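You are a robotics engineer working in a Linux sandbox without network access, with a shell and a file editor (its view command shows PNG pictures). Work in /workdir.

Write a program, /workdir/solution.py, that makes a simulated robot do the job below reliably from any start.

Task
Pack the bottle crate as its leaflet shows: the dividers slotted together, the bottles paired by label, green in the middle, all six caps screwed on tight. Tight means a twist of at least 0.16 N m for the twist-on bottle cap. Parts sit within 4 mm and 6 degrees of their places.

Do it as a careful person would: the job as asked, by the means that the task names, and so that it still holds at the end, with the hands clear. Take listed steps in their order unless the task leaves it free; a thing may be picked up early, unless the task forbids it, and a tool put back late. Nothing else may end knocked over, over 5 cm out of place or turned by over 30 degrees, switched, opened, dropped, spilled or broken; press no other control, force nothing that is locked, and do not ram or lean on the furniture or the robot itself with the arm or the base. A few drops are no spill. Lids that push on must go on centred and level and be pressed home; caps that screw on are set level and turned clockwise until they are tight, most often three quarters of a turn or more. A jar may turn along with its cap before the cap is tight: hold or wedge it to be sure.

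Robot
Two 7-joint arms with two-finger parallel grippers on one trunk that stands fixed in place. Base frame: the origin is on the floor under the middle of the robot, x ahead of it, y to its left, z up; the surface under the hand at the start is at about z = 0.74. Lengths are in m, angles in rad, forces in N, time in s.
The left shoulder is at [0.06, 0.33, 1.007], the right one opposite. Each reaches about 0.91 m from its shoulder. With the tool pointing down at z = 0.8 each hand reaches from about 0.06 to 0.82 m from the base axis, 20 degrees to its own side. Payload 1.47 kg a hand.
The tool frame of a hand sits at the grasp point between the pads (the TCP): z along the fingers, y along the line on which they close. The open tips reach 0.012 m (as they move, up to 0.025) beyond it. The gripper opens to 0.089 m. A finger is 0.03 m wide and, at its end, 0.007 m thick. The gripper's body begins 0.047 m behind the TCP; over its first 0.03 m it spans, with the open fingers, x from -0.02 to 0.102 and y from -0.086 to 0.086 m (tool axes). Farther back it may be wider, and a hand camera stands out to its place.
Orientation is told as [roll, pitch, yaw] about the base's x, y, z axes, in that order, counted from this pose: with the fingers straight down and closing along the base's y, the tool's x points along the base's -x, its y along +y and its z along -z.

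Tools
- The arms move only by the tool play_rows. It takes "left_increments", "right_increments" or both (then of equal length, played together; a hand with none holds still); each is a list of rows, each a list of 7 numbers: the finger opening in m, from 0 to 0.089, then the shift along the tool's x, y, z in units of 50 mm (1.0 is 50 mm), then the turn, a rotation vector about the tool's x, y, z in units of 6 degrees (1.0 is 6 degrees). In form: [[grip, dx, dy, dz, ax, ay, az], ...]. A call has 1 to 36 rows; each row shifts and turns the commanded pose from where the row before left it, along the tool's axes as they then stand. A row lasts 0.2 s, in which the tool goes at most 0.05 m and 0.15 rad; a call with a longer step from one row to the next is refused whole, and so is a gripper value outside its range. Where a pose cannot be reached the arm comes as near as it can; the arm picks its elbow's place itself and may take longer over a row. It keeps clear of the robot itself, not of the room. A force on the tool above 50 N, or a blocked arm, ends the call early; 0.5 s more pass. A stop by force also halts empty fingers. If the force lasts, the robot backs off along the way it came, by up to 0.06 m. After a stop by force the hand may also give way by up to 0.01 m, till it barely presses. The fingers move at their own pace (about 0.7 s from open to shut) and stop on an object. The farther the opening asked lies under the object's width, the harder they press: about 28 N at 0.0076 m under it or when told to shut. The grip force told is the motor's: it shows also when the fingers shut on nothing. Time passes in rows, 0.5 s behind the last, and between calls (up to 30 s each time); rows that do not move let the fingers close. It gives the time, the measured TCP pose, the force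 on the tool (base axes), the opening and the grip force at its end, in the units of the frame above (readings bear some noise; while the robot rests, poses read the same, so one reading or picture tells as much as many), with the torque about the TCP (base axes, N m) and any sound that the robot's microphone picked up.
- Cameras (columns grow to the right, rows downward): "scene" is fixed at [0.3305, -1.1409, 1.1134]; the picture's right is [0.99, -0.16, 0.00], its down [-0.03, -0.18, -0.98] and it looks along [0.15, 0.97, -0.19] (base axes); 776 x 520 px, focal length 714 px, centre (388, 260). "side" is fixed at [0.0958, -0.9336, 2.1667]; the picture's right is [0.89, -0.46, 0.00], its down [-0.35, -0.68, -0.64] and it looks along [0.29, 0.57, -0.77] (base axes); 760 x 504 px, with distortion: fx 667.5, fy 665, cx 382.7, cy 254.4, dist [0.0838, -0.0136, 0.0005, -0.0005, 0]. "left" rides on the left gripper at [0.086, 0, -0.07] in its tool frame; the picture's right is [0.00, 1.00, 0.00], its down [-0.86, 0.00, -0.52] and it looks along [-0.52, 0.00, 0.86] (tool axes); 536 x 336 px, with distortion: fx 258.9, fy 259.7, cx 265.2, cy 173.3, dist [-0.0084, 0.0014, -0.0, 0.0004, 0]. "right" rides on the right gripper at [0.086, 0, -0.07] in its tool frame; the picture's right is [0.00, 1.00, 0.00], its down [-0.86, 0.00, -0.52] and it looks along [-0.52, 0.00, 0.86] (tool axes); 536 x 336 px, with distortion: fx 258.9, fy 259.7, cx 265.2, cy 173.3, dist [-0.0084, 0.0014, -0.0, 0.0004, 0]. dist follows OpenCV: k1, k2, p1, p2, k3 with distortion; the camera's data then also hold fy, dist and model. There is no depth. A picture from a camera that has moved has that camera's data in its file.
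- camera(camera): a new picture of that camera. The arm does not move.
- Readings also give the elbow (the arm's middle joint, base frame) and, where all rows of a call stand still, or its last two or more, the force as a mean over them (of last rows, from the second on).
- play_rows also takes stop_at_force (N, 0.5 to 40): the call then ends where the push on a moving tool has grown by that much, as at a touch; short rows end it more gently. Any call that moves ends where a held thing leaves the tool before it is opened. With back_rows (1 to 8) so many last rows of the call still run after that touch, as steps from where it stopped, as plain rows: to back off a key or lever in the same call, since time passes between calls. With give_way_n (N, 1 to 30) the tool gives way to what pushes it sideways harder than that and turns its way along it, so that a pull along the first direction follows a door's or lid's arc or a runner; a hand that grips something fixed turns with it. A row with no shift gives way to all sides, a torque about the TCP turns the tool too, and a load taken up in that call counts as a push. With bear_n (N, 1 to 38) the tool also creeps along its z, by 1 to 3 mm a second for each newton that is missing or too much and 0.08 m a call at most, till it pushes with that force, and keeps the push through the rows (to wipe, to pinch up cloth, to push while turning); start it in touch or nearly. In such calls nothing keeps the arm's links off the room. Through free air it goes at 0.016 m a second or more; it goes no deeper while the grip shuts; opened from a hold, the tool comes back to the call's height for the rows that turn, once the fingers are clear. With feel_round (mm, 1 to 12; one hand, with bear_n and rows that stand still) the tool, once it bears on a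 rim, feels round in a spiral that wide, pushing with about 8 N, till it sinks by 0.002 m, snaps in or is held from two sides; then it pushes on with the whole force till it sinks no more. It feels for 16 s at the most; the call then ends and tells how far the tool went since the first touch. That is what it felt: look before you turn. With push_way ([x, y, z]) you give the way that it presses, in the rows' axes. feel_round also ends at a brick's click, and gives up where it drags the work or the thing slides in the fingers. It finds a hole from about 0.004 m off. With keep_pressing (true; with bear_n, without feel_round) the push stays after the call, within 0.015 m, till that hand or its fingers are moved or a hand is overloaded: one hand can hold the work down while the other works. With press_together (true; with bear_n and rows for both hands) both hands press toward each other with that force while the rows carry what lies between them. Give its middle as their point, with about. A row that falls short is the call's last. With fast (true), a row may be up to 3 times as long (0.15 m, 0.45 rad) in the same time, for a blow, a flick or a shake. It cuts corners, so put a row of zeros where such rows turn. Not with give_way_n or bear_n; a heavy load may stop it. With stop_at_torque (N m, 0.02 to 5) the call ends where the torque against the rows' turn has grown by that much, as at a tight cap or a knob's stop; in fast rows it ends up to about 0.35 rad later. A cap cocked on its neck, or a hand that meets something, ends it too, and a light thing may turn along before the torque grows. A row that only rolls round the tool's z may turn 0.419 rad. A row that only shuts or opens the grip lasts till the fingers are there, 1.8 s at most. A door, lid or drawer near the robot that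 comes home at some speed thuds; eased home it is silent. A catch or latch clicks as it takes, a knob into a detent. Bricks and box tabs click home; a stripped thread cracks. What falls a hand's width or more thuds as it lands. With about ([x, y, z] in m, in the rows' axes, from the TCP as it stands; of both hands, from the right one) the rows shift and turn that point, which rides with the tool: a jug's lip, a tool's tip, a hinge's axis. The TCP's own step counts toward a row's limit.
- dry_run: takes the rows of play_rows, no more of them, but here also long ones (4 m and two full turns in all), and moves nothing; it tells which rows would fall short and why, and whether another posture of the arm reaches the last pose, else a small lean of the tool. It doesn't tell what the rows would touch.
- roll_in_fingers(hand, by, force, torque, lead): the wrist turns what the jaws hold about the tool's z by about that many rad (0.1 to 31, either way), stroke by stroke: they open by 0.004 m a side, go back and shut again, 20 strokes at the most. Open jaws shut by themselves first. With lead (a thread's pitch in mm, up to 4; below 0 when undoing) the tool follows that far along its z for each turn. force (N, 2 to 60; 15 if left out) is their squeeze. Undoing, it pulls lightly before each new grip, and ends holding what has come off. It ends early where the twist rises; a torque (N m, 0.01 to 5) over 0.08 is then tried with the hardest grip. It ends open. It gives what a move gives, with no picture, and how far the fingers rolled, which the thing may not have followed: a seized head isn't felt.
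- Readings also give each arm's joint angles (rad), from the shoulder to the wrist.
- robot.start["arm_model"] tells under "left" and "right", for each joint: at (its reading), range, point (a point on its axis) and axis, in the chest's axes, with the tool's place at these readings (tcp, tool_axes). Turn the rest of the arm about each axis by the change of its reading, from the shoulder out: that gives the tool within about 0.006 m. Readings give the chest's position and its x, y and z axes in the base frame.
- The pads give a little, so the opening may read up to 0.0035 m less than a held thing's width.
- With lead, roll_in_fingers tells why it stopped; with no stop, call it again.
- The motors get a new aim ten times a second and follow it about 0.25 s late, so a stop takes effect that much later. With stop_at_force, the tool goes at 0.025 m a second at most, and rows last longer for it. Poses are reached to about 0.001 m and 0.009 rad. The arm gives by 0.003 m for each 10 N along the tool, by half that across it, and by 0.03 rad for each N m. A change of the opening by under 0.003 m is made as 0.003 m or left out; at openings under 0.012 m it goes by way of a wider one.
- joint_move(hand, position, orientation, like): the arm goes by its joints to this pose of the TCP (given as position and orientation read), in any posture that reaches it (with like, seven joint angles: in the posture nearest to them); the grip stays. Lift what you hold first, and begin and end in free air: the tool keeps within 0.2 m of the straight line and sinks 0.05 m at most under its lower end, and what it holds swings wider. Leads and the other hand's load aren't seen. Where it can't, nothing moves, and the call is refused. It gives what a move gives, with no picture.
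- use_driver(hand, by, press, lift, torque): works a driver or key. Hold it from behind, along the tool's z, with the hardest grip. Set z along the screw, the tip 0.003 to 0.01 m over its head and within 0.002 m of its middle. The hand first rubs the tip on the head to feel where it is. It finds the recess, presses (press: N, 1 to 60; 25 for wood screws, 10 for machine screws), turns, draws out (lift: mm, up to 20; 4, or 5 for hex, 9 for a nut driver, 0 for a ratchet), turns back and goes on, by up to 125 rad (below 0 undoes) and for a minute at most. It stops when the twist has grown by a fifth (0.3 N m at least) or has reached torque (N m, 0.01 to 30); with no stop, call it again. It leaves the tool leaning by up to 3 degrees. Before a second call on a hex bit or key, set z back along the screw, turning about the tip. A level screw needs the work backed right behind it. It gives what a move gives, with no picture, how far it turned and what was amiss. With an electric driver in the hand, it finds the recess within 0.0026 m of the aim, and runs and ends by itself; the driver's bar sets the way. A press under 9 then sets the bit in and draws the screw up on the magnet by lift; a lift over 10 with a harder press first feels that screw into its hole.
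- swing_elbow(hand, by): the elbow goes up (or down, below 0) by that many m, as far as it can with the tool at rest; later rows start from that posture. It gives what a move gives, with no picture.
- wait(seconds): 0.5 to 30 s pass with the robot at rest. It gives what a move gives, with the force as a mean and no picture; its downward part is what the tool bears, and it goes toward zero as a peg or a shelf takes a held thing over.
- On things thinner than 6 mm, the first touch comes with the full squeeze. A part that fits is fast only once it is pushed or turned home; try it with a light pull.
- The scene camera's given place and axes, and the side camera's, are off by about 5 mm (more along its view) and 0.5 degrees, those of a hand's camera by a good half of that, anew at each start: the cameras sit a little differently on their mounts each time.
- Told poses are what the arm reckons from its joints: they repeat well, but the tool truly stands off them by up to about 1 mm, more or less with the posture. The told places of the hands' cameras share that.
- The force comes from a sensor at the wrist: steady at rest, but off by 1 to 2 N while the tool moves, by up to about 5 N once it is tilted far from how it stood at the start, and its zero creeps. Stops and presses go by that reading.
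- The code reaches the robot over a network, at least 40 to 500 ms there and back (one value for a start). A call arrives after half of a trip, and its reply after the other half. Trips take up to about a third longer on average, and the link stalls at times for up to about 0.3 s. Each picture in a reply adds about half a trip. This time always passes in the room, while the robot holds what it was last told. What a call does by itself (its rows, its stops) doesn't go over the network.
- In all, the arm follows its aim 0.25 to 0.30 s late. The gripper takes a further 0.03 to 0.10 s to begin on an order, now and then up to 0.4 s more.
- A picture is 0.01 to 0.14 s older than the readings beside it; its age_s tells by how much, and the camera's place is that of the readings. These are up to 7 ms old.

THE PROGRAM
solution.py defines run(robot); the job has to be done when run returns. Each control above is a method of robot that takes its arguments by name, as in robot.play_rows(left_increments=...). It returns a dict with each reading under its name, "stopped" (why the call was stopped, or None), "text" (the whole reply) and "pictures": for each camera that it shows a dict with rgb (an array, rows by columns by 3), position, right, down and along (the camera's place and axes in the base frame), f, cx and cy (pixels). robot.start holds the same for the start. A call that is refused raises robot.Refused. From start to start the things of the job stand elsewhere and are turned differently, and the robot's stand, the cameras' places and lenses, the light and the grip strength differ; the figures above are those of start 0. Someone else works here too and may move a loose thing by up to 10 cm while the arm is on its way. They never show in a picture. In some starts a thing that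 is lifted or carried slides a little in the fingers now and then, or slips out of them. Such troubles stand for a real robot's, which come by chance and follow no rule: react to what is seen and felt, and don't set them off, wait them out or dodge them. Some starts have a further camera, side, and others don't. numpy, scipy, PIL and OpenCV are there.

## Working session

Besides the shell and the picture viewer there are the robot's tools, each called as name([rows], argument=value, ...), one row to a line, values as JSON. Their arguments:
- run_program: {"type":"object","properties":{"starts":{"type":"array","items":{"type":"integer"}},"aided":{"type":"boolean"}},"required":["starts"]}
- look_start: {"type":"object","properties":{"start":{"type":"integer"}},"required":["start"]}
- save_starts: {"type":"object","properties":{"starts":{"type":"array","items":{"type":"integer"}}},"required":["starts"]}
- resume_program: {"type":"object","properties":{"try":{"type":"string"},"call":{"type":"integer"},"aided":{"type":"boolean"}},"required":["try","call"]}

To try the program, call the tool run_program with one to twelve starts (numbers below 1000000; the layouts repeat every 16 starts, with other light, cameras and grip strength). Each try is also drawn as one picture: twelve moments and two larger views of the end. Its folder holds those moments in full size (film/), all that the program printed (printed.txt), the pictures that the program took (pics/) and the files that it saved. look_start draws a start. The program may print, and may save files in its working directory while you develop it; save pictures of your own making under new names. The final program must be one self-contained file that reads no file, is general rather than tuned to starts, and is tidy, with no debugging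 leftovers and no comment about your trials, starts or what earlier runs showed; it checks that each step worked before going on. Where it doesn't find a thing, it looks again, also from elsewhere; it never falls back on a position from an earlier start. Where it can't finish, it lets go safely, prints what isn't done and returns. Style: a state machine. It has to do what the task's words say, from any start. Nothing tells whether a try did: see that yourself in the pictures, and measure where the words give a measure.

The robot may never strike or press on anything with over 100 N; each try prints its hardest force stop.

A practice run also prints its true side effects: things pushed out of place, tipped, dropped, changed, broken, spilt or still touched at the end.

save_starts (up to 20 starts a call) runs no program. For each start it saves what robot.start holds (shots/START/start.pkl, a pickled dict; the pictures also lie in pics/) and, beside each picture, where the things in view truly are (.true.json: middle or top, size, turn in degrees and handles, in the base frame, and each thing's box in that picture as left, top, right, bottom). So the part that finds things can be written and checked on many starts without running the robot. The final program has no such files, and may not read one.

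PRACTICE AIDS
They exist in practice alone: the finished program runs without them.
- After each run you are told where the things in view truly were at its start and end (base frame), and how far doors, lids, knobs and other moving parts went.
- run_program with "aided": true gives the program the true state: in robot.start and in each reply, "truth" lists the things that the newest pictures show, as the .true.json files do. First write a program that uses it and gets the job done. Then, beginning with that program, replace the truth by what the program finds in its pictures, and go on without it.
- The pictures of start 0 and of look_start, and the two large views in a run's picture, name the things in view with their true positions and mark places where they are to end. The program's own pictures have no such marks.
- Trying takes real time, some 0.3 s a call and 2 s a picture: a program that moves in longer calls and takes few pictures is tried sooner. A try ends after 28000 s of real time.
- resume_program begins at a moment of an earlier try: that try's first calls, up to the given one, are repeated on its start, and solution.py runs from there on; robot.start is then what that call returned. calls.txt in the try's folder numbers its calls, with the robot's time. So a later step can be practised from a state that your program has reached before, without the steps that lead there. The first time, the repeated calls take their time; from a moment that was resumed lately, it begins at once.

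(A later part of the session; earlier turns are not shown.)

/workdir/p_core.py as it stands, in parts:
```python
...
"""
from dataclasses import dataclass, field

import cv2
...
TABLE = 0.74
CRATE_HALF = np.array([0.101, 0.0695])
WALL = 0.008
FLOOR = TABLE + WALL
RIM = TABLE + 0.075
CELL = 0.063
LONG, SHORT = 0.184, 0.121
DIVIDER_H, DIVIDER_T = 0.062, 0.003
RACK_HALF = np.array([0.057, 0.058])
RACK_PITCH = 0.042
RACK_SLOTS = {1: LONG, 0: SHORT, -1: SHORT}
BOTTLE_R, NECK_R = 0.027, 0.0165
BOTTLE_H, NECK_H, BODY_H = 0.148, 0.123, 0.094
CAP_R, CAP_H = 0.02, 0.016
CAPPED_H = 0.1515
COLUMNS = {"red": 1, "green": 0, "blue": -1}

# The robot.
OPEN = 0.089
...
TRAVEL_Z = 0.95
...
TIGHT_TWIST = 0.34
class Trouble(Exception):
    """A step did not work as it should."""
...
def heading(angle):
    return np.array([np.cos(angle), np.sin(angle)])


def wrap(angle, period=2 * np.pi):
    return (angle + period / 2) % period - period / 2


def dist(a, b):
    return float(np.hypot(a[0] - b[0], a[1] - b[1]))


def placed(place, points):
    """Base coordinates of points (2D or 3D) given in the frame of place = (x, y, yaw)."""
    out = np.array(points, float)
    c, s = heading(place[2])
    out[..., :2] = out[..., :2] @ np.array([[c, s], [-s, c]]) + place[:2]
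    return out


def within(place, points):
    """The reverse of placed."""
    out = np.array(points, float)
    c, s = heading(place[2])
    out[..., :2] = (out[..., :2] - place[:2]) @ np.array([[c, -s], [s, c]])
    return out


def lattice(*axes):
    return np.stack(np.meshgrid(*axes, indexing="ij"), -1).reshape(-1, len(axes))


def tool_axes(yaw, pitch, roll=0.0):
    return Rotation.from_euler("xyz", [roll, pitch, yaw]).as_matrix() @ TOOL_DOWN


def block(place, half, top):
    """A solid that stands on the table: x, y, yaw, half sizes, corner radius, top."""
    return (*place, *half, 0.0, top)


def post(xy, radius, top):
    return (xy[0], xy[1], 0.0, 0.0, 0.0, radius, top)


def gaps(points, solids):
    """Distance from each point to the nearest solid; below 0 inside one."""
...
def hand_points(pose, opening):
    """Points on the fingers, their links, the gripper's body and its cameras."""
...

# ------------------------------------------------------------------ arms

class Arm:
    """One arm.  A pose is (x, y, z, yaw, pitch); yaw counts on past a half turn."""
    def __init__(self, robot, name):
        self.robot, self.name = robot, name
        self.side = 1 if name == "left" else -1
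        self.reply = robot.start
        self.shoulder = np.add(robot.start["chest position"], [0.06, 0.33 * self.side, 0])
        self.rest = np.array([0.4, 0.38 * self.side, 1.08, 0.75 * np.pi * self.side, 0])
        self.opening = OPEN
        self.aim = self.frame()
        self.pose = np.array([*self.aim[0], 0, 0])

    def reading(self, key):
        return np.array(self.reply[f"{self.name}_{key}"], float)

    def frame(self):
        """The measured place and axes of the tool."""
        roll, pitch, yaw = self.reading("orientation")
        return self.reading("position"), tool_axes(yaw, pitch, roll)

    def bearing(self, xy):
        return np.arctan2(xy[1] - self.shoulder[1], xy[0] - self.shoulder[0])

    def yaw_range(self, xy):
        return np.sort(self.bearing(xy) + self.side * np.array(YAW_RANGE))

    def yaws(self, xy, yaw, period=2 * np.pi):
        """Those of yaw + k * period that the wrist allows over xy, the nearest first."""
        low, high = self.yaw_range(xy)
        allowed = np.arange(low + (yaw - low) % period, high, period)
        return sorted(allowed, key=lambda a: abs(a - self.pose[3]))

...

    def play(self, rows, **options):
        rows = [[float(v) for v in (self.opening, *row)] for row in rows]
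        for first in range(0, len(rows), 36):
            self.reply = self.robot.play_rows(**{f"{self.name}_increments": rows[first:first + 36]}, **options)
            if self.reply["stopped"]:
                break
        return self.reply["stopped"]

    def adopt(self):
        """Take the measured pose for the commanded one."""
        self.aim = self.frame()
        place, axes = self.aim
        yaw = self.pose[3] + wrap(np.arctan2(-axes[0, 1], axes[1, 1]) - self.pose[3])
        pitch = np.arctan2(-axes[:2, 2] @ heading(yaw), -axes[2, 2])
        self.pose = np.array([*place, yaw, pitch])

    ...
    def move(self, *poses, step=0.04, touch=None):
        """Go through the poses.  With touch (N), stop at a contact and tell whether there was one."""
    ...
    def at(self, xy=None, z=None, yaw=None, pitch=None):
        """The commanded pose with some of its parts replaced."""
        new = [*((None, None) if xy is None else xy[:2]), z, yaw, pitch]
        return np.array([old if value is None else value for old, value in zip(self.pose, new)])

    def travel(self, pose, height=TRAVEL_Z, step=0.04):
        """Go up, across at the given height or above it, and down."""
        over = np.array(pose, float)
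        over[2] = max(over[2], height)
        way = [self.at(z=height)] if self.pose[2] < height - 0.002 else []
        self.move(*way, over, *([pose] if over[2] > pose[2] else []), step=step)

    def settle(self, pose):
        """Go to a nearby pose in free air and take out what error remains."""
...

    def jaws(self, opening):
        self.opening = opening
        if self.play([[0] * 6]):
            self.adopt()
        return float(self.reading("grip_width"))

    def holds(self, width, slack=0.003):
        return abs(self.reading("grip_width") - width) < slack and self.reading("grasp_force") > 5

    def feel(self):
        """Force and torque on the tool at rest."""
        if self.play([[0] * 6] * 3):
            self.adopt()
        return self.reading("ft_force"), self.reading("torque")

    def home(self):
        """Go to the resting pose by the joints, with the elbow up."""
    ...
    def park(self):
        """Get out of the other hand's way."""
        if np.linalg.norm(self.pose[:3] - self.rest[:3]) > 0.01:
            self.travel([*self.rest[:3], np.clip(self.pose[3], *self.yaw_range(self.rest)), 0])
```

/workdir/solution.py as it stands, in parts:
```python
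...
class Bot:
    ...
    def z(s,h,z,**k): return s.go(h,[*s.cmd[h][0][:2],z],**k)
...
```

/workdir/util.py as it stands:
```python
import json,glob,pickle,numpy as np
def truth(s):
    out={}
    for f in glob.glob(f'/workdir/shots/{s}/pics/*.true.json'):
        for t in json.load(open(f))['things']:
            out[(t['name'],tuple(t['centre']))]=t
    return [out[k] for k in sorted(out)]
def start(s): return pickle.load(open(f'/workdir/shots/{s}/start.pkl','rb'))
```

View /workdir/pics/m.png

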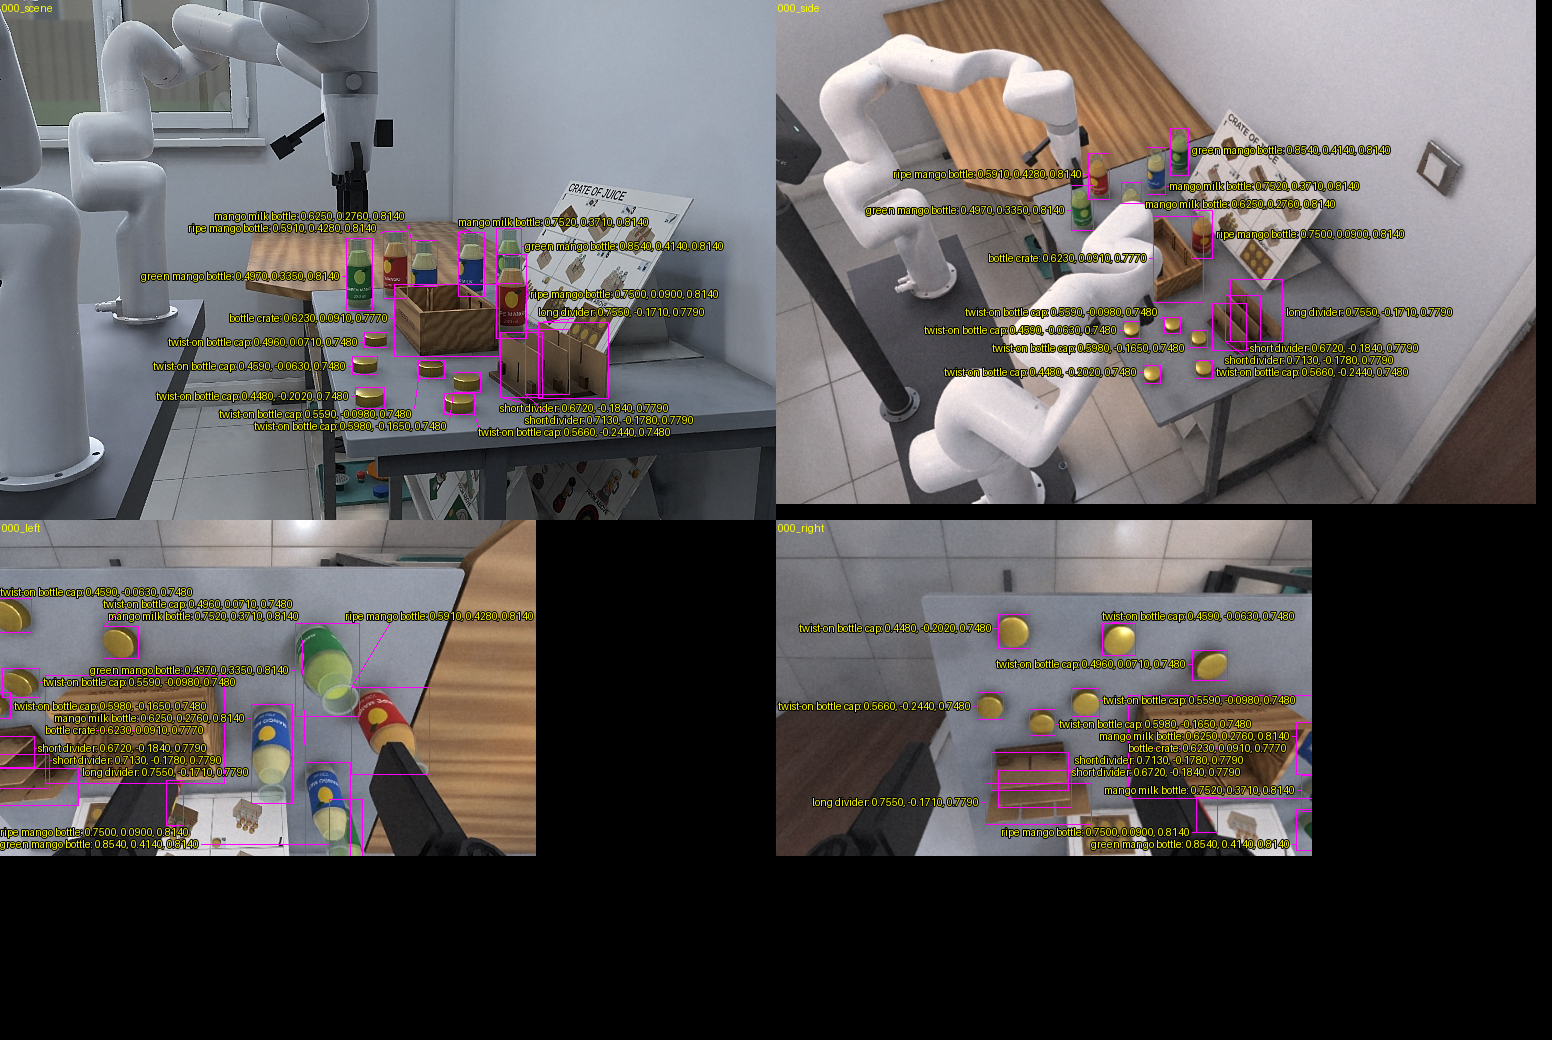

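```bash
cd /workdir && python3 - <<'E'
s=open('p_core.py').read()
s=s.replace("from dataclasses import dataclass, field\n","from collections import Counter\nfrom dataclasses import dataclass, field\nfrom enum import Enum, IntEnum, auto\n")
s=s.replace('''COLUMNS = {"red": 1, "green": 0, "blue": -1}
''','''
# The leaflet's plan, in the crate's frame and in the leaflet's order.
SEATS = [(0.0, 0.0, 0.0), (CELL / 2, 0.0, np.pi / 2), (-CELL / 2, 0.0, np.pi / 2)]
LABELS = {1: "red", 0: "green", -1: "blue"}
CELLS = [(column, row) for column in LABELS for row in (-1, 1)]
''')
s=s.replace('''def lattice(*axes):''','''def raised(pose, height):
    return np.add(pose, [0, 0, height, 0, 0])


def lattice(*axes):''')
s=s.replace('''# ------------------------------------------------------------------ arms
''','''# ------------------------------------------------------------------ what is known

class Stage(IntEnum):
    EMPTY = 0
    BOTTLE = 1
    CAPPED = 2
    TIGHT = 3


@dataclass(eq=False)
class Thing:
    """A cap, or a bottle named by its label's colour, that stands on the table."""
    kind: str
    xy: np.ndarray

    def solid(self):
        radius, height = (CAP_R, CAP_H) if self.kind == "cap" else (BOTTLE_R, BOTTLE_H)
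        return post(self.xy, radius, TABLE + height)


@dataclass
class World:
    """Where things stand and how far the job has come.  A place is (x, y, yaw)."""
    crate: np.ndarray = None
    rack: np.ndarray = None
    racked: list = field(default_factory=lambda: list(RACK_SLOTS))
    fitted: int = 0
    loose: list = field(default_factory=list)
    stage: dict = field(default_factory=lambda: dict.fromkeys(CELLS, Stage.EMPTY))

    def middle(self, cell, crate=None):
        return placed(self.crate if crate is None else crate, [cell[0] * CELL, cell[1] * CELL / 2])

    def seat(self, index):
        return np.array([*placed(self.crate, SEATS[index][:2]), self.crate[2] + SEATS[index][2]])

    def slot(self, slot):
        return np.array([*placed(self.rack, [slot * RACK_PITCH, 0]), self.rack[2] + np.pi / 2])

    def cells(self, *stages):
        return [cell for cell in CELLS if self.stage[cell] in stages]

    def crate_solids(self):
        solids = [block(self.crate, CRATE_HALF, RIM)]
        for cell in self.cells(Stage.BOTTLE, Stage.CAPPED, Stage.TIGHT):
            solids += [post(self.middle(cell), BOTTLE_R, FLOOR + (BODY_H + NECK_H) / 2),
                       post(self.middle(cell), CAP_R, FLOOR + CAPPED_H)]
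        return solids

    def rack_solids(self):
        return [block(self.rack, RACK_HALF, FLOOR + 0.018)] + [
            block(self.slot(slot), (RACK_SLOTS[slot] / 2, DIVIDER_T), FLOOR + DIVIDER_H) for slot in self.racked]

    def solids(self, but=None):
        return self.crate_solids() + self.rack_solids() + [t.solid() for t in self.loose if t is not but]


# ------------------------------------------------------------------ arms
''')
s=s.replace("0.38 * self.side","0.42 * self.side")
s=s.replace('''    def play(self, rows, **options):''','''    def rate(self, pose, opening, solids):
        """How good a pose is: below 0 out of reach or in a thing, higher with more room and less turning."""
        room = gaps(hand_points(pose, opening), solids).min()
        if self.spare(pose) < 0 or room < 0:
            return min(self.spare(pose), room)
        return 1 + min(room, 0.02) - 0.001 * abs(pose[3] - self.pose[3])

    def play(self, rows, **options):''')
s=s.replace('''    def jaws(self, opening):''','''    def roll(self, angle, step, **options):
        """Turn clockwise about the tool's axis; tell why it stopped early, if it did."""
        count = int(np.ceil(angle / step))
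        yaw = self.pose[3]
        stopped = self.play([[0, 0, 0, 0, 0, angle / count / np.radians(6)]] * count, **options)
        self.pose[3] = yaw - angle / 2
        self.adopt()
        return stopped

    def jaws(self, opening):''')
open('p_core.py','w').write(s)
E
cat > p_job.py <<'E'


# ------------------------------------------------------------------ grips

CRATE_GRIP_Z = RIM - 0.005
DIVIDER_GRIP_Z = FLOOR + DIVIDER_H + 0.002
CAP_GRIP = 0.011


def neck_grip(xy, base, yaw, pitch):
    """The pose in which the fingertips take the neck of a bottle just above its shoulder."""
    height = base + NECK_H + 0.001 + 0.003 * np.tan(pitch) ** 2 + 0.01 / np.cos(pitch)
    return np.array([*([*xy, height] - 0.014 * tool_axes(yaw, pitch)[:, 2]), yaw, pitch])


def bottle_grip(arm, xy, base, pitch):
    """A neck grip that leans away from the shoulder, for reach."""
    return neck_grip(xy, base, arm.bearing(xy) + arm.side * np.pi, pitch)


def lean_for(arm, *places):
    """The least lean with which the arm can carry a bottle over all these places, or None."""
    for pitch in np.radians(np.arange(20, 56, 5)):
        if all(arm.spare(raised(bottle_grip(arm, xy, TABLE, pitch), lift)) > 0.004
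               for xy in places for lift in (0, 0.17)):
            return pitch
    return None


def cap_grip(arm, xy, top, solids):
    """The best upright pose for taking a cap whose top is at this height, or None."""
    poses = [np.array([*xy, top + CAP_GRIP, yaw, 0]) for yaw in np.linspace(*arm.yaw_range(xy), 32)]
    rates = [arm.rate(pose, 0.054, solids) for pose in poses]
    return poses[int(np.argmax(rates))] if max(rates) > 0 else None


def divider_grip(place, yaw, hold):
    """The pose that stands a divider at place; hold is its top edge's middle (x, z) and slant in the tool."""
    pitch = -hold[2]
    return np.array([*([*place[:2], FLOOR + DIVIDER_H] - tool_axes(yaw, pitch) @ [hold[0], 0, hold[1]]), yaw, pitch])


# ------------------------------------------------------------------ the job

class State(Enum):
    START = auto()
    SURVEY = auto()
    DECIDE = auto()
    SET_CRATE = auto()
    TAKE_DIVIDER = auto()
    FIT_DIVIDER = auto()
    TAKE_BOTTLE = auto()
    PLACE_BOTTLE = auto()
    TAKE_CAP = auto()
    START_CAP = auto()
    TIGHTEN_CAP = auto()
    INSPECT = auto()
    RECOVER = auto()
    DONE = auto()
    GIVE_UP = auto()


class Job:
    """The state machine.  Each state is the method of its name and returns the next state."""

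    def __init__(self, robot):
        self.robot = robot
        self.left, self.right = Arm(robot, "left"), Arm(robot, "right")
        self.arms = (self.left, self.right)
        self.eyes = Eyes(robot)
        self.world = World()
        self.carried = None
        self.hold = None
        self.troubles = Counter()

    def run(self):
        state = State.START
        while state not in (State.DONE, State.GIVE_UP):
            try:
                state = getattr(self, state.name.lower())()
            except (Trouble, self.robot.Refused) as trouble:
                print(f"{state.name}: {trouble}")
                progress = self.world.fitted + sum(self.world.stage.values())
                self.troubles[progress] += 1
                state = State.RECOVER if self.troubles[progress] < 7 else State.GIVE_UP
        self.finish(state is State.DONE)

    # -------------------------------------------------------------- shared moves

    def use(self, arm):
        """Clear the other hand away and return this one."""
        self.arms[arm is self.left].park()
        return arm

    def look_down(self, arm, xy, z, turn=0.0):
        """A picture straight down on xy, with the tool at height z."""
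        yaw = arm.bearing(xy) + arm.side * np.pi + turn
        arm.travel([*(xy[:2] + 0.07 * heading(yaw)), z, yaw, CAMERA_TILT])
        return self.eyes.view(arm)

    def home_in(self, arm, hover, see, height=TRAVEL_Z):
        """Go to the pose that hover() gives and look from there, until the thing stays where it is."""
        for _ in range(4):
            pose = hover()
            arm.travel(pose, height)
            view = self.eyes.view(arm)
            see(view)
            if dist(pose, hover()) < 0.012:
                return view
        raise Trouble("the thing does not stay in one place")

    def see_crate(self, *views):
        self.world.crate = seen(find_crate(views, self.world), "the crate")

    def see_rack(self, *views):
        self.world.rack = seen(find_rack(views, self.world), "the rack")

    def see_thing(self, view, thing):
        thing.xy = seen(find_thing(view, self.world, thing), f"the {thing.kind} thing")

    def see_top(self, views, cell):
        """Where the mouth or the cap of the bottle in a cell is."""
        return seen(find_top(views, self.world, cell), f"the top of the bottle in cell {cell}")

    @staticmethod
    def reach_down(arm, pose):
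        """Bring the open fingers down around something."""
        arm.settle(raised(pose, 0.034))
        if arm.move(pose, step=0.005, touch=5):
            raise Trouble("the fingers met something on their way down")

    @staticmethod
    def grasp(arm, width, slack=0.003):
        arm.jaws(0)
        if not arm.holds(width, slack):
            found = arm.reading("grip_width")
            arm.jaws(min(max(found, width) + 0.014, OPEN))
            raise Trouble(f"the fingers closed to {found:.4f} m, not {width:.4f} m")

    @staticmethod
    def still_holds(arm, width, slack=0.003):
        if not arm.holds(width, slack):
            raise Trouble("the thing has left the fingers")

    def grip_of(self, arm, thing, *also):
        """How the arm can take a loose thing and carry it to the further places, or None."""
        if thing.kind == "cap":
            return cap_grip(arm, thing.xy, TABLE + CAP_H, self.world.solids(but=thing))
        pitch = lean_for(arm, thing.xy, *also)
        return None if pitch is None else bottle_grip(arm, thing.xy, TABLE, pitch)

    def take(self, arm, thing, *also):
        """Pick a cap or a bottle up from the table."""
        def grip():
            pose = self.grip_of(arm, thing, *also)
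            if pose is None:
                raise Trouble(f"the {arm.name} hand cannot get at the {thing.kind} thing")
            return pose

        self.use(arm).opening = 0.07
        self.home_in(arm, lambda: raised(grip(), 0.16 if thing.kind == "cap" else 0.07),
                     lambda view: self.see_thing(view, thing))
        arm.opening = 0.054
        pose, before = grip(), thing.xy
        arm.move(arm.at(pose, yaw=pose[3], pitch=pose[4]))
        self.reach_down(arm, pose)
        self.see_thing(self.eyes.view(arm), thing)
        if dist(before, thing.xy) > 0.005:
            raise Trouble(f"the {thing.kind} thing is no longer between the fingers")
        self.grasp(arm, 2 * (CAP_R if thing.kind == "cap" else NECK_R))
        self.world.loose.remove(thing)
        self.carried = arm, thing

    def put_down(self, xy):
        """Stand the carried cap or bottle on the table."""
        arm, thing = self.carried
        thing.xy = xy
        if thing.kind == "cap":
            pose, height = self.grip_of(arm, thing), TRAVEL_Z
        else:
            pose, height = bottle_grip(arm, xy, TABLE, arm.pose[4]), BOTTLE_TRAVEL_Z
        arm.travel(raised(pose, 0.03), height, step=0.03)
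        arm.move(raised(pose, -0.002), step=0.005, touch=4)
        arm.jaws(0.054)
        self.world.loose.append(thing)
        self.carried = None
        arm.move(arm.at(z=TRAVEL_Z))

    def free_spot(self, thing, arms, keep_free=()):
        """A roomy place for the thing amid the others, hence on the table, where these arms can take it."""
        solids = self.world.solids(but=thing)
        hull = cv2.convexHull(np.float32([solid[:2] for solid in solids] + [thing.xy]))
        spots = lattice(*(np.arange(low, high, 0.01) for low, high in zip(hull.min((0, 1)), hull.max((0, 1)))))
        spots = spots[[cv2.pointPolygonTest(hull, tuple(spot), True) > -0.01 for spot in spots]]
        score = np.minimum(gaps(np.c_[spots, np.zeros(len(spots))], solids + list(keep_free)), 0.06)
        score -= 0.04 * np.linalg.norm(spots - thing.xy, axis=1)
        for spot in spots[np.argsort(-score)[:300]]:
            if all((cap_grip(arm, spot, TABLE + CAP_H, solids) if thing.kind == "cap" else lean_for(arm, spot))
                   is not None for arm in arms):
                return spot
        raise Trouble("there is no free place on the table")

    def shift(self, thing, keep_free=()):
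        """Move a loose thing to a free place where the hand that packs it can take it."""
        packer, other = self.arms[::-1] if thing.kind == "cap" else self.arms
        arm = other if self.grip_of(packer, thing) is None else packer
        spot = self.free_spot(thing, {arm, packer}, keep_free)
        self.take(arm, thing, spot)
        self.put_down(spot)

    # -------------------------------------------------------------- finding out what to do

    def start(self):
        for arm in self.arms:
            arm.home()
        return State.SURVEY

    def survey(self):
        """Look the table over from above, from more places if something is missing."""
        world = self.world
        wanted = Counter(LABELS[cell[0]] for cell in world.cells(Stage.EMPTY))
        wanted["cap"] = len(world.cells(Stage.EMPTY, Stage.BOTTLE))
        for stations in SURVEY_STATIONS:
            views = []
            for arm in self.arms:
                self.use(arm).opening = OPEN
                views += [self.look_down(arm, np.array([x, y]), 1.1) for x, y in stations if y * arm.side > 0]
            crate, rack, loose = find_all(views, world, wanted)
            missing = list(wanted - Counter(thing.kind for thing in loose))
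            missing += ["crate"] * (crate is None) + ["rack"] * (rack is None)
            if not missing:
                world.crate, world.rack, world.loose = crate, rack, loose
                self.calibrate()
                return State.DECIDE
        raise Trouble(f"not found: {', '.join(missing)}")

    def calibrate(self):
        """Learn how each hand camera sits on its mount, from pictures of the crate all round."""
        for arm in self.arms[::-1]:
            if arm.name not in self.eyes.mounts:
                self.use(arm)
                views = [self.look_down(arm, self.world.crate, 0.97, turn) for turn in (-1.0, 1.0)]
                for turn in (0.4, np.pi / 2, np.pi, 1.5 * np.pi)[::-arm.side]:
                    arm.move([*self.world.crate[:2], 0.96, arm.bearing(self.world.crate) + arm.side * turn, 0])
                    views.append(self.eyes.view(arm))
                self.eyes.mounts[arm.name] = seen(find_mount(views, self.world), "the crate, all round,")

    def decide(self):
        world = self.world
        if not world.cells(Stage.BOTTLE, Stage.CAPPED, Stage.TIGHT) and self.crate_spare(world.crate) < 0:
            return State.SET_CRATE
        if world.fitted < len(SEATS):
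            return State.TAKE_DIVIDER
        return {Stage.EMPTY: State.TAKE_BOTTLE, Stage.BOTTLE: State.TAKE_CAP,
                Stage.CAPPED: State.TIGHTEN_CAP, Stage.TIGHT: State.INSPECT}[min(world.stage.values())]

    # -------------------------------------------------------------- the crate

    def crate_spare(self, crate):
        """Above 0 where a crate has a long side toward each hand and all its caps can be turned."""
        spares = [arm.spare([*self.world.middle(cell, crate), 0.94, 0, 0])
                  for cell in CELLS for arm in self.arms if arm is self.right or cell[1] < 0]
        return min(*spares, 0.05 * (0.45 - abs(crate[2])), crate[0] - 0.42)

    def in_the_way(self, crate):
        solid = [block(crate, CRATE_HALF, RIM)]
        return [thing for thing in self.world.loose
                if gaps(np.array([*thing.xy, 0]), solid) < (0.058 if thing.kind == "cap" else 0.045)]

    def crate_goal(self):
        """The workable place for the crate that disturbs least and keeps it among the other things."""
        world = self.world
        outline = lattice(np.linspace(-1, 1, 11), np.linspace(-1, 1, 9), [0]) * [*CRATE_HALF, 0]
        front = min(thing.xy[0] for thing in world.loose) - CAP_R

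        def cost(crate):
            points = placed(crate, outline)
            if self.crate_spare(crate) < 0.005 or gaps(points, world.rack_solids()).min() < 0.012:
                return np.inf
            overhang = max(front - points[:, 0].min(), 0)
            return len(self.in_the_way(crate)) + 60 * overhang + 2 * dist(crate, world.crate) + abs(crate[2])

        goal = min(lattice(np.arange(0.45, 0.6, 0.01), np.arange(-0.12, 0.121, 0.015), [-0.3, -0.15, 0, 0.15, 0.3]),
                   key=cost)
        if cost(goal) == np.inf:
            raise Trouble("there is no workable place for the crate")
        return goal

    def crate_grip(self, goal):
        """The best hand, and its pose in the crate's frame, for carrying the crate to the goal by a wall."""
        crate, (half_x, half_y) = self.world.crate, CRATE_HALF - WALL / 2
        others = self.world.rack_solids() + [thing.solid() for thing in self.world.loose]
        walls = [((0, sign * half_y), 0, 0) for sign in (-1, 1)]
        walls += [((sign * half_x, y), np.pi / 2, 0.5) for sign in (-1, 1) for y in (-0.028, 0.028)]
        options = []
        for arm in self.arms:
            for point, direction, penalty in walls:
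                ends = [placed(place, point) for place in (crate, goal)]
                for yaw in np.array(arm.yaws(ends[0], crate[2] + direction, np.pi)) - crate[2]:
                    low, high = arm.yaw_range(ends[1])
                    for pitch in (0, -0.35, 0.35) if low < goal[2] + yaw < high else ():
                        poses = [np.array([*xy, CRATE_GRIP_Z, place[2] + yaw, pitch])
                                 for xy, place in zip(ends, (crate, goal))]
                        rate = min(arm.rate(pose, 0.04, others) for pose in poses)
                        spare = min(arm.spare(raised(pose, 0.1)) for pose in poses)
                        options.append((rate + min(spare, 0.02) - penalty - 0.2 * abs(pitch), arm, (point, yaw, pitch)))
        rate, arm, grip = max(options, key=lambda option: option[0])
        if rate < 0:
            raise Trouble("no hand can get at the crate")
        return arm, grip

    def set_crate(self):
        world = self.world
        goal = self.crate_goal()
        for thing in self.in_the_way(goal):
            self.shift(thing, [block(goal, CRATE_HALF + 0.025, RIM)])
        arm, (point, yaw, pitch) = self.crate_grip(goal)

        def grip(crate, lift=0.0):
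            return np.array([*placed(crate, point), CRATE_GRIP_Z + lift, crate[2] + yaw, pitch])

        self.use(arm).opening = OPEN
        before = world.crate
        self.home_in(arm, lambda: grip(world.crate, 0.15), self.see_crate)
        if dist(before, world.crate) > 0.015:
            return State.DECIDE
        arm.opening = 0.04
        self.reach_down(arm, grip(world.crate))
        self.eyes.view(arm)
        self.grasp(arm, WALL)
        path = np.linspace(world.crate, goal, 9)
        outline = lattice(np.linspace(-1, 1, 11), np.linspace(-1, 1, 9), [0]) * [*CRATE_HALF, 0]
        swept = np.vstack([placed(place, outline) for place in path])
        others = world.rack_solids() + [thing.solid() for thing in world.loose]
        lift = max([TABLE + CAP_H] + [s[-1] for s in others if gaps(swept, [s]).min() < 0.012]) - TABLE + 0.014
        arm.move(*(grip(place, lift) for place in path), grip(goal, 0.03), step=0.02)
        self.still_holds(arm, WALL)
        arm.move(grip(goal, -0.002), step=0.005, touch=6)
        arm.jaws(0.04)
        world.crate = goal
        arm.move(grip(goal, 0.05))
        arm.opening = OPEN
        arm.move(grip(goal, 0.15))
        self.see_crate(self.eyes.view(arm))
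        if self.crate_spare(world.crate) < 0:
            raise Trouble("the crate has not come to a workable place")
        return State.DECIDE

    # -------------------------------------------------------------- dividers

    def divider_yaw(self, place, hold):
        arm, bottles = self.right, [thing.solid() for thing in self.world.loose]
        return max(arm.yaws(place, place[2], np.pi), key=lambda yaw: arm.rate(divider_grip(place, yaw, hold), 0.03, bottles))

    def grip_divider(self, slot, hold):
        arm, place = self.right, self.world.slot(slot)
        pose = divider_grip(place, self.divider_yaw(place, hold), hold)
        arm.opening = 0.028
        arm.travel(raised(pose, 0.06), 0.9)
        self.reach_down(arm, pose)
        self.eyes.view(arm)
        self.grasp(arm, DIVIDER_T, 0.0015)

    def take_divider(self):
        world, arm = self.world, self.use(self.right)
        if len(world.racked) + world.fitted < len(SEATS):
            raise Trouble("a divider is neither in the rack nor in the crate")
        slot = world.racked[0]
        self.hold = np.array([0.028 if world.fitted else 0, 0.002, 0])
        arm.opening = OPEN
        self.see_rack(self.look_down(arm, world.rack, TRAVEL_Z))
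        place = world.slot(slot)
        lacking = -arm.spare(raised(divider_grip(place, self.divider_yaw(place, self.hold), self.hold), 0.035))
        if lacking > 0:
            self.grip_divider(world.racked[-1], self.hold * [0, 1, 1])
            arm.move(arm.at(arm.pose[:2] - (lacking + 0.006) * heading(world.rack[2])), step=0.004, touch=12)
            arm.jaws(0.028)
            before = world.rack
            self.see_rack(self.look_down(arm, world.rack, TRAVEL_Z))
            if dist(before, world.rack) < 0.002:
                raise Trouble("the rack does not come within reach")
            return State.TAKE_DIVIDER
        self.grip_divider(slot, self.hold)
        arm.move(raised(arm.pose, 0.03), step=0.01)
        self.still_holds(arm, DIVIDER_T, 0.0015)
        world.racked.remove(slot)
        return State.FIT_DIVIDER

    def see_hold(self):
        """Show the divider's face to the left hand's camera, to see how it sits in the fingers."""
        crate, arm = self.world.crate, self.right
        arm.travel([*crate[:2], TRAVEL_Z + 0.02, arm.yaws(crate, crate[2], np.pi)[0], 0], TRAVEL_Z + 0.02)
        self.still_holds(arm, DIVIDER_T, 0.0015)
        self.left.opening = OPEN
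        self.left.travel([*placed(crate, [0, 0.17]), 0.985, crate[2] + np.pi / 2, 1.35])
        view = self.eyes.view(self.left)
        self.left.park()
        length = SHORT if self.world.fitted else LONG
        self.hold = seen(find_hold(view, arm.frame(), length, self.hold), "the divider in the fingers")

    def fit_divider(self):
        world, arm = self.world, self.right
        for _ in range(4):
            self.see_hold()
            yaw = self.divider_yaw(world.seat(world.fitted), self.hold)
            self.home_in(arm, lambda: raised(divider_grip(world.seat(world.fitted), yaw, self.hold), 0.16), self.see_crate)
            pose = divider_grip(world.seat(world.fitted), yaw, self.hold)
            arm.settle(raised(pose, 0.078))
            arm.move(raised(pose, -0.003), step=0.005, touch=7)
            self.still_holds(arm, DIVIDER_T, 0.0015)
            if arm.pose[2] < pose[2] + 0.003:
                break
            arm.move(raised(pose, 0.08), step=0.01)
        else:
            raise Trouble("the divider does not go into its grooves")
        arm.jaws(0.016)
        arm.move(raised(arm.pose, 0.04), step=0.02)
        world.fitted += 1
        arm.opening = OPEN
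        view = self.look_down(arm, world.crate, TRAVEL_Z)
        self.see_crate(view)
        if not divider_seated(view, world, world.fitted - 1):
            raise Trouble("the divider is not seen in its grooves")
        return State.DECIDE

    # -------------------------------------------------------------- bottles

    def take_bottle(self):
        world, arm = self.world, self.left
        cell = world.cells(Stage.EMPTY)[0]
        bottle = min((t for t in world.loose if t.kind == LABELS[cell[0]]), key=lambda t: dist(t.xy, world.crate))
        self.take(arm, bottle, world.middle(cell))
        return State.PLACE_BOTTLE

    def place_bottle(self):
        world, arm = self.world, self.left
        cell, pitch = world.cells(Stage.EMPTY)[0], arm.pose[4]

        def grip():
            return bottle_grip(arm, world.middle(cell), FLOOR, pitch)

        for nudge in NUDGES:
            self.home_in(arm, lambda: raised(grip(), 0.165), self.see_crate, BOTTLE_TRAVEL_Z)
            self.still_holds(arm, 2 * NECK_R)
            pose = grip()
            pose[:2] += 0.003 * placed((0, 0, pose[3]), nudge)
            arm.settle(raised(pose, 0.16))
            arm.move(raised(pose, 0.1), step=0.015)
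            arm.move(raised(pose, -0.004), step=0.005, touch=6)
            if arm.pose[2] < pose[2] + 0.025:
                break
        else:
            raise Trouble("the bottle does not go into its cell")
        arm.jaws(0.046)
        world.stage[cell], self.carried = Stage.BOTTLE, None
        arm.move(raised(pose, 0.04), step=0.02)
        arm.opening = OPEN
        arm.move(raised(pose, 0.1))
        self.see_top([self.eyes.view(arm)], cell)
        return State.DECIDE

    # -------------------------------------------------------------- caps

    def take_cap(self):
        caps = sorted((t for t in self.world.loose if t.kind == "cap"), key=lambda t: dist(t.xy, self.world.crate))
        handy = [cap for cap in caps if self.grip_of(self.right, cap) is not None]
        if not handy:
            self.shift(caps[0])
            return State.TAKE_CAP
        self.take(self.right, handy[0])
        return State.START_CAP

    def start_cap(self):
        """Set the cap level on a neck and run it down its thread."""
        world, arm = self.world, self.right
        cell = world.cells(Stage.BOTTLE)[0]
        seated = FLOOR + BOTTLE_H + 0.0055 + CAP_GRIP
        for nudge in NUDGES:
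            yaw = arm.yaw_range(world.middle(cell))[1] - 0.3
            view = self.home_in(arm, lambda: np.array([*world.middle(cell), 0.995, yaw, 0]), self.see_crate)
            self.still_holds(arm, 2 * CAP_R)
            mouth = self.see_top([view], cell) + 0.002 * placed((0, 0, yaw), nudge)
            arm.settle([*mouth, seated + 0.022, yaw, 0])
            self.eyes.view(arm)
            if arm.move(arm.at(z=seated - 0.008), step=0.003, touch=4) and arm.pose[2] < seated + 0.005:
                break
        else:
            raise Trouble("the cap does not go onto the neck")
        arm.roll(4.2, 0.3, bear_n=5, stop_at_torque=0.25)
        self.still_holds(arm, 2 * CAP_R)
        arm.jaws(0.052)
        world.stage[cell], self.carried = Stage.CAPPED, None
        arm.move(arm.at(z=TRAVEL_Z, pitch=0), step=0.02)
        arm.opening = OPEN
        arm.move(arm.at(z=0.995))
        self.see_top([self.eyes.view(arm)], cell)
        return State.DECIDE

    def tighten_cap(self):
        """One hand holds a bottle by its shoulder from the side, the other turns its cap from above."""
        world = self.world
        cell = max(world.cells(Stage.CAPPED), key=lambda c: c[1])
        holder, turner = self.arms[::cell[1]]
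        if turner.pose[4] > 1:
            turner.park()
        if holder.pose[4] < 1:
            holder.park()
        outward = world.crate[2] + cell[1] * np.pi / 2
        away = outward + turner.side * 2 * np.pi
        last, first = np.clip([away - 0.65, away + 0.65], *turner.yaw_range(world.middle(cell)))
        turner.opening = OPEN
        view = self.home_in(turner, lambda: np.array([*world.middle(cell), 0.995, first, 0]), self.see_crate)
        top = self.see_top([view], cell)

        def beside(distance):
            return np.array([*(top + distance * heading(outward)), FLOOR + 0.119, outward, np.pi / 2])

        holder.opening = 0.055
        holder.travel(beside(0.11))
        holder.settle(beside(0.065))
        if holder.move(beside(0.014), step=0.005, touch=6):
            raise Trouble("the holding fingers met something")
        self.grasp(holder, 0.048, 0.005)
        top = self.see_top([self.eyes.view(turner)], cell)
        turner.opening = 0.052
        grip = np.array([*top, FLOOR + CAPPED_H + CAP_GRIP + 0.001, first, 0])
        self.reach_down(turner, grip)
        for _ in range(10):
            self.grasp(turner, 2 * CAP_R)
            slack = turner.feel()[1][2]
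            stopped = turner.roll(first - last, 0.05, stop_at_torque=TIGHT_TWIST)
            twist = turner.feel()[1][2] - slack
            turner.jaws(0.052)
            if (stopped and "torque grew" in stopped) or twist > 0.75 * TIGHT_TWIST:
                break
            turner.move(grip)
        else:
            raise Trouble("the cap does not get tight")
        world.stage[cell] = Stage.TIGHT
        turner.move(turner.at(z=TRAVEL_Z, pitch=0), step=0.02)
        self.release_side(holder)
        return State.DECIDE

    @staticmethod
    def release_side(arm):
        arm.jaws(0.055)
        arm.move(arm.at(arm.pose[:2] + 0.1 * heading(arm.pose[3])), step=0.015)

    # -------------------------------------------------------------- ending

    def inspect(self):
        """Measure each capped bottle against its cell, and stand it in the middle if it is off."""
        world, arm = self.world, self.right
        arm.park()
        for attempt in range(4):
            self.use(arm).opening = OPEN
            views = [self.look_down(arm, world.crate, 1.0, turn) for turn in (-0.6, 0.6)]
            self.see_crate(*views)
            tops = {cell: self.see_top(views, cell) for cell in CELLS}
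            astray = [cell for cell in CELLS if dist(tops[cell], world.middle(cell)) > (0.003 if attempt else 0.0022)]
            if not astray:
                return State.DONE
            for cell in astray:
                yaw = arm.yaws(tops[cell], world.crate[2] + np.pi / 4, np.pi / 2)[0]
                grip = np.array([*tops[cell], FLOOR + CAPPED_H + CAP_GRIP, yaw, 0])
                arm.opening = 0.052
                arm.travel(raised(grip, 0.04))
                self.reach_down(arm, grip)
                self.grasp(arm, 2 * CAP_R)
                arm.move(raised(grip, 0.006), step=0.004)
                arm.settle(arm.at(world.middle(cell)))
                arm.move(arm.at(z=grip[2] - 0.002), step=0.003, touch=5)
                arm.jaws(0.052)
                arm.move(arm.at(z=TRAVEL_Z), step=0.02)
        raise Trouble("a bottle does not stay in the middle of its cell")

    def let_go(self):
        """Put down what is carried, free both hands and take them up."""
        if self.carried:
            arm, thing = self.carried
            if arm.reading("grip_width") > NECK_R:
                self.put_down(self.free_spot(thing, [arm]))
            self.carried = None
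        for arm in sorted(self.arms, key=lambda a: a.pose[4]):
            if arm.pose[4] > 1 and arm.pose[2] < TRAVEL_Z:
                self.release_side(arm)
            elif arm.opening == 0:
                arm.jaws(min(arm.reading("grip_width") + 0.014, OPEN))
            arm.park()

    def recover(self):
        self.let_go()
        return State.SURVEY

    def finish(self, done):
        try:
            self.let_go()
        except (Trouble, self.robot.Refused) as trouble:
            print(f"The hands are not clear: {trouble}")
        if done:
            print("The crate is packed and all six caps are tight.")
            return
        stages = self.world.stage.values()
        print(f"Not done: {len(SEATS) - self.world.fitted} dividers to fit, "
              f"{sum(s < Stage.BOTTLE for s in stages)} bottles to place, "
              f"{sum(s < Stage.TIGHT for s in stages)} caps to screw tight, and the last check.")


def run(robot):
    Job(robot).run()
E
cat > p_truth.py <<'E'


# ---- development stand-in for the vision part
CAMERA_TILT = 0.545
BOTTLE_TRAVEL_Z = 1.06
SURVEY_STATIONS = [[(0.5, 0.25), (0.76, 0.3), (0.7, -0.12), (0.48, -0.16)],
                   [(0.42, 0.1), (0.6, 0.45), (0.8, 0.15), (0.76, -0.3), (0.58, -0.02), (0.42, -0.3)]]
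NUDGES = [(0, 0), (0, 0), (1, 0), (-1, 0), (0, 1), (0, -1)]
def seen(found, what):
    if found is None: raise Trouble(f"{what} is not seen")
    return found
class TV: pass
class Eyes:
    def __init__(s,robot): s.robot=robot; s.mounts={}
    def view(s,arm):
        r=s.robot.camera(camera=arm.name); v=TV(); v.truth=r['truth']; return v
KIND={'ripe mango bottle':'red','green mango bottle':'green','mango milk bottle':'blue','twist-on bottle cap':'cap'}
def _all(views,name):
    out=[]
    for v in views[::-1]:
        for t in v.truth:
            if name in t['name'] and not any(o['name']==t['name'] and np.linalg.norm(np.subtract(o['centre'],t['centre']))<0.02 for o in out): out.append(t)
    return out
def find_crate(views,world):
    t=_all(views,'crate')
    if not t: return None
    y0=0 if world.crate is None else world.crate[2]
    return np.array([*t[0]['centre'][:2],y0+wrap(np.radians(t[0]['yaw'])-y0,np.pi)])
def find_rack(views,world,crate=None):
    if not world.racked: return world.rack
    crate=world.crate if crate is None else crate
    d=sorted([t for t in _all(views,'divider') if dist(t['centre'],crate)>0.06 and t['tilt']<20 or dist(t['centre'],crate)>0.06 and abs(t['centre'][2]-0.779)<0.004],key=lambda t:-t['centre'][0])
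    if not d: return None
    yaw=wrap(np.radians(d[0]['yaw'])+np.pi/2,np.pi)
    return np.array([*(d[0]['centre'][:2]-world.racked[0]*RACK_PITCH*heading(yaw)),yaw])
def find_all(views,world,wanted):
    crate=find_crate(views,world)
    loose=[Thing(KIND[t['name']],np.array(t['centre'][:2])) for t in _all(views,'') if t['name'] in KIND and (np.abs(within(crate,t['centre'][:2]))>CRATE_HALF).any() and t['tilt']<10]
    return crate,find_rack(views,world,crate),loose
def find_mount(views,world): return np.zeros(6)
def _near(views,names,xy,lim):
    c=[t for t in _all(views,'') if KIND.get(t['name']) in names and dist(t['centre'],xy)<lim]
    return np.array(min(c,key=lambda t:dist(t['centre'],xy))['centre'][:2]) if c else None
def find_thing(view,world,thing): return _near([view],[thing.kind],thing.xy,0.03)
def find_top(views,world,cell): return _near(views,['cap'] if world.stage[cell]>=Stage.CAPPED else ['red','green','blue'],world.middle(cell),0.02)
def find_hold(view,frame,length,hold):
    p,R=frame
    c=[t for t in view.truth if 'divider' in t['name'] and t['centre'][2]>0.85]
    if not c: return None
    o=(c[0]['centre']-p)@R; print('   held divider',np.round(o*1000,1),c[0]['yaw'],c[0]['tilt'])
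    return np.array([o[0],o[2]-DIVIDER_H/2,0])
def divider_seated(view,world,i): return any(dist(t['centre'],world.seat(i))<0.003 and abs(t['centre'][2]-0.779)<0.002 for t in _all([view],'divider'))
E
cat > p_dev.py <<'E'


# ---- development logging
import pickle, inspect, copy, time
class Spy:
    def __init__(s,robot):
        s.r=robot; s.start=robot.start; s.Refused=robot.Refused; s.n=0; s.last=robot.start; s.job=None; s.log=[]; s.t0=time.time()
    def chain(s): return [f.function for f in inspect.stack(0)[2:] if f.function not in('run','<module>','<lambda>','<listcomp>','play','view','main','call')][:5][::-1]
    def camera(s,camera):
        r=s.r.camera(camera=camera); s.n+=1; j=s.job; w=j.world
        p=dict(r['pictures'][camera]); p.pop('rgb')
        s.log.append(dict(n=s.n,cam=camera,chain=s.chain(),pic=p,truth=r.get('truth'),read={k:v for k,v in s.last.items() if k not in('pictures','text','truth','arm_model')},
            world=dict(crate=w.crate,rack=w.rack,racked=list(w.racked),fitted=w.fitted,loose=[(t.kind,t.xy) for t in w.loose],stage={k:int(v) for k,v in w.stage.items()}),
            carried=j.carried and j.carried[1].kind,hold=j.hold,mounts=dict(j.eyes.mounts)))
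        pickle.dump(s.log,open('views.pkl','wb'))
        extra=''
        if r.get('truth') and s.last[camera+'_grasp_force']>5:
            P,R=getattr(j,camera).frame()
            t=min(r['truth'],key=lambda t:np.linalg.norm(t['centre']-P)); extra=f"held? {t['name']} {np.round((t['centre']-P)@R*1000,1)} tilt {t['tilt']}"
        print(s.n,'PIC',camera,'/'.join(s.chain()),extra)
        return r
    def __getattr__(s,name):
        def call(**k):
            s.n+=1; r=getattr(s.r,name)(**k); s.last=r
            h=k.get('hand') or ('left' if 'left_increments' in k else 'right')
            txt=' | '.join(l for l in r['text'].split('\n') if not l.startswith(('left_','right_','chest','clock')) and 'joints allow' not in l)
            txt=txt.replace("the force on the tool changed by as much as was asked; the commanded pose now lies on the row's line, as far along as the tool got",'TOUCH')
            print(s.n,'%.0f'%r['clock'],'/'.join(s.chain()),h[0].upper(),r[h+'_position'],np.round(np.degrees(r[h+'_orientation'])).astype(int).tolist(),'F',r[h+'_ft_force'],'T',r[h+'_torque'],'w',r[h+'_grip_width'],r[h+'_grasp_force'],txt[:260])
            return r
        return call
def run(robot):
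    spy=Spy(robot); spy.job=Job(spy)
    if 'PREP' in globals(): PREP(spy.job)
    spy.job.run()
    print('\n'*3000+'troubles',dict(spy.job.troubles),'calls',spy.n,'pics',len(spy.log),'clock',spy.last['clock'],'real %.0f'%(time.time()-spy.t0))
E
cat p_core.py p_truth.py p_job.py p_dev.py > solution.py && cat > plan_test.py <<'E'
import solution as S, numpy as np, time
from util import *
for s in range(16):
    class R: start=start(s); Refused=KeyError
    j=S.Job(R); v=S.TV(); v.truth=truth(s); w=j.world
    for a in j.arms: a.pose=a.rest.copy()
    w.crate,w.rack,w.loose=S.find_all([v],w,None)
    t=time.time(); g=j.crate_goal(); b=j.in_the_way(g); out=[]
    for th in b:
        packer=j.right if th.kind=='cap' else j.left
        ok=j.grip_of(packer,th) is not None
        sp=j.free_spot(th,[packer],[S.block(g,S.CRATE_HALF+0.025,S.RIM)]); out.append((th.kind,ok,th.xy.tolist(),np.round(sp,2).tolist())); th.xy=sp
    arm,grip=j.crate_grip(g)
    path=np.linspace(w.crate,g,9); outline = S.lattice(np.linspace(-1, 1, 11), np.linspace(-1, 1, 9), [0]) * [*S.CRATE_HALF, 0]
    swept=np.vstack([S.placed(p,outline) for p in path]); others=w.rack_solids()+[t.solid() for t in w.loose]
    lift=max([.756]+[q[-1] for q in others if S.gaps(swept,[q]).min()<0.012])-.74+.014
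    print(s,np.round(w.crate,2),np.round(g,2),arm.name,np.round(grip[0],2),np.round(grip[1:],2),'lift %.2f'%lift,out,len(j.in_the_way(g)),'%.1fs'%(time.time()-t),[None if (p:=S.lean_for(j.left,t.xy,w.middle((1,-1),g))) is None else round(np.degrees(p)) for t in w.loose if t.kind!='cap'])
E
python3 plan_test.py
```

```text
0 [ 0.62  0.09 -1.52] [ 0.55  0.04 -0.3 ] left [ 0.   -0.07] [3.14 0.  ] lift 0.03 [('cap', True, [0.496, 0.071], [0.5, 0.23])] 0 0.5s [20, 35, 20, 20, 20, 20]
1 [ 0.61  0.   -1.41] [0.57 0.   0.  ] left [ 0.   -0.07] [3.14 0.  ] lift 0.03 [] 0 0.5s [20, 20, 20, 20, 20, 20]Traceback (most recent call last):
  File "/workdir/plan_test.py", line 12, in <module>
    sp=j.free_spot(th,[packer],[S.block(g,S.CRATE_HALF+0.025,S.RIM)]); out.append((th.kind,ok,th.xy.tolist(),np.round(sp,2).tolist())); th.xy=sp
  File "/workdir/solution.py", line 595, in free_spot
    raise Trouble("there is no free place on the table")
solution.Trouble: there is no free place on the table
```

```bash
cd /workdir && python3 - <<'E'
s=open('p_job.py').read()
s=s.replace('''        spots = spots[[cv2.pointPolygonTest(hull, tuple(spot), True) > -0.01 for spot in spots]]
''','''        spots = spots[[cv2.pointPolygonTest(hull, tuple(spot), True) > -0.01
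                       and all(dist(spot, arm.shoulder) < 0.68 and arm.side * spot[1] > -0.17 for arm in arms)
                       for spot in spots]]
''')
open('p_job.py','w').write(s)
E
cat > build.sh <<'E'
#!/bin/bash
# build.sh truth|dev|final
case $1 in
truth) cat p_core.py p_truth.py p_job.py p_dev.py $2 > solution.py;;
dev) cat p_core.py p_vision.py p_job.py p_dev.py $2 > solution.py;;
final) cat p_core.py p_vision.py p_job.py > solution.py;;
esac
python3 -c "import solution"
E
chmod +x build.sh; ./build.sh truth; python3 plan_test.py
```

```text
0 [ 0.62  0.09 -1.52] [ 0.55  0.04 -0.3 ] left [ 0.   -0.07] [3.14 0.  ] lift 0.03 [('cap', True, [0.496, 0.071], [0.49, -0.13])] 0 0.6s [20, 35, 20, 20, 20, 20]
1 [ 0.61  0.   -1.41] [0.57 0.   0.  ] left [ 0.   -0.07] [3.14 0.  ] lift 0.03 [] 0 0.5s [20, 20, 20, 20, 20, 20]
2 [0.7  0.02 1.36] [0.57 0.   0.  ] left [0.   0.07] [3.14 0.  ] lift 0.03 [('cap', True, [0.477, -0.075], [0.49, -0.15]), ('cap', True, [0.516, 0.06], [0.59, -0.14])] 0 0.5s [20, 55, 20, 20, 20, 20]
3 [ 0.64  0.04 -1.57] [0.56 0.02 0.  ] left [ 0.   -0.07] [3.14 0.  ] lift 0.03 [('blue', True, [0.451, 0.095], [0.45, 0.18])] 0 0.5s [20, 20, 20, 20, 20, 20]
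4 [0.54 0.   1.47] [0.54 0.   0.  ] right [ 0.   -0.07] [-3.14  0.  ] lift 0.03 [] 0 0.6s [20, 20, 20, 20, 20, 20]
5 [0.57 0.   1.47] [ 0.57  0.   -0.15] right [ 0.   -0.07] [-3.14  0.  ] lift 0.16 [] 0 0.7s [20, 35, 20, 20, 20, 20]
6 [ 0.61  0.04 -1.31] [0.56 0.02 0.  ] left [ 0.   -0.07] [3.14 0.  ] lift 0.03 [('cap', True, [0.414, 0.084], [0.41, 0.16])] 0 0.8s [20, 20, 20, 20, 20, 20]
7 [0.67 0.12 0.1 ] [0.55 0.03 0.3 ] left [0.   0.07] [3.14 0.  ] lift 0.03 [('cap', True, [0.456, -0.042], [0.53, -0.14])] 0 0.7s [20, 25, 20, 35, 20, 20]
8 [0.68 0.02 0.72] [0.57 0.   0.  ] left [0.   0.07] [3.14 0.  ] lift 0.03 [('cap', True, [0.487, -0.066], [0.5, -0.21])] 0 0.8s [20, 20, 20, 25, 20, 20]
9 [0.6  0.13 0.93] [0.5  0.09 0.  ] left [ 0.   -0.07] [3.14 0.  ] lift 0.03 [('cap', True, [0.401, 0.154], [0.51, -0.16])] 0 0.7s [20, 20, 20, 20, 20, 20]
10 [ 0.64  0.14 -1.52] [0.54 0.04 0.  ] left [ 0.   -0.07] [3.14 0.  ] lift 0.03 [('cap', True, [0.511, 0.036], [0.58, -0.16]), ('cap', True, [0.553, -0.028], [0.5, -0.14])] 0 0.7s [20, 35, 20, 25, 20, 20]
11 [0.64 0.14 0.03] [0.54 0.04 0.  ] left [ 0.   -0.07] [3.14 0.  ] lift 0.03 [('cap', True, [0.471, 0.057], [0.56, -0.11]), ('cap', True, [0.551, 0.006], [0.52, -0.17]), ('cap', True, [0.619, -0.028], [0.61, -0.08])] 0 0.8s [20, 20, 20, 20, 20, 20]
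12 [ 0.61 -0.05 -0.26] [0.57 0.   0.  ] right [ 0.   -0.07] [-3.14  0.  ] lift 0.03 [] 0 0.7s [20, 20, 20, 20, 20, 25]
13 [ 0.62 -0.1  -0.17] [ 0.53 -0.06  0.  ] right [ 0.   -0.07] [-3.14  0.  ] lift 0.03 [('cap', True, [0.45, -0.097], [0.5, -0.21])] 0 0.8s [20, 30, 20, 20, 20, 20]
14 [ 0.52  0.07 -1.5 ] [0.52 0.08 0.  ] left [ 0.   -0.07] [3.14 0.  ] lift 0.03 [] 0 0.7s [20, 20, 20, 20, 20, 20]
15 [ 0.62  0.1  -1.57] [0.54 0.04 0.  ] left [ 0.   -0.07] [3.14 0.  ] lift 0.03 [('cap', True, [0.47, 0.049], [0.52, -0.21]), ('cap', True, [0.511, -0.026], [0.45, -0.1])] 0 0.7s [20, 45, 20, 20, 20, 20]
```

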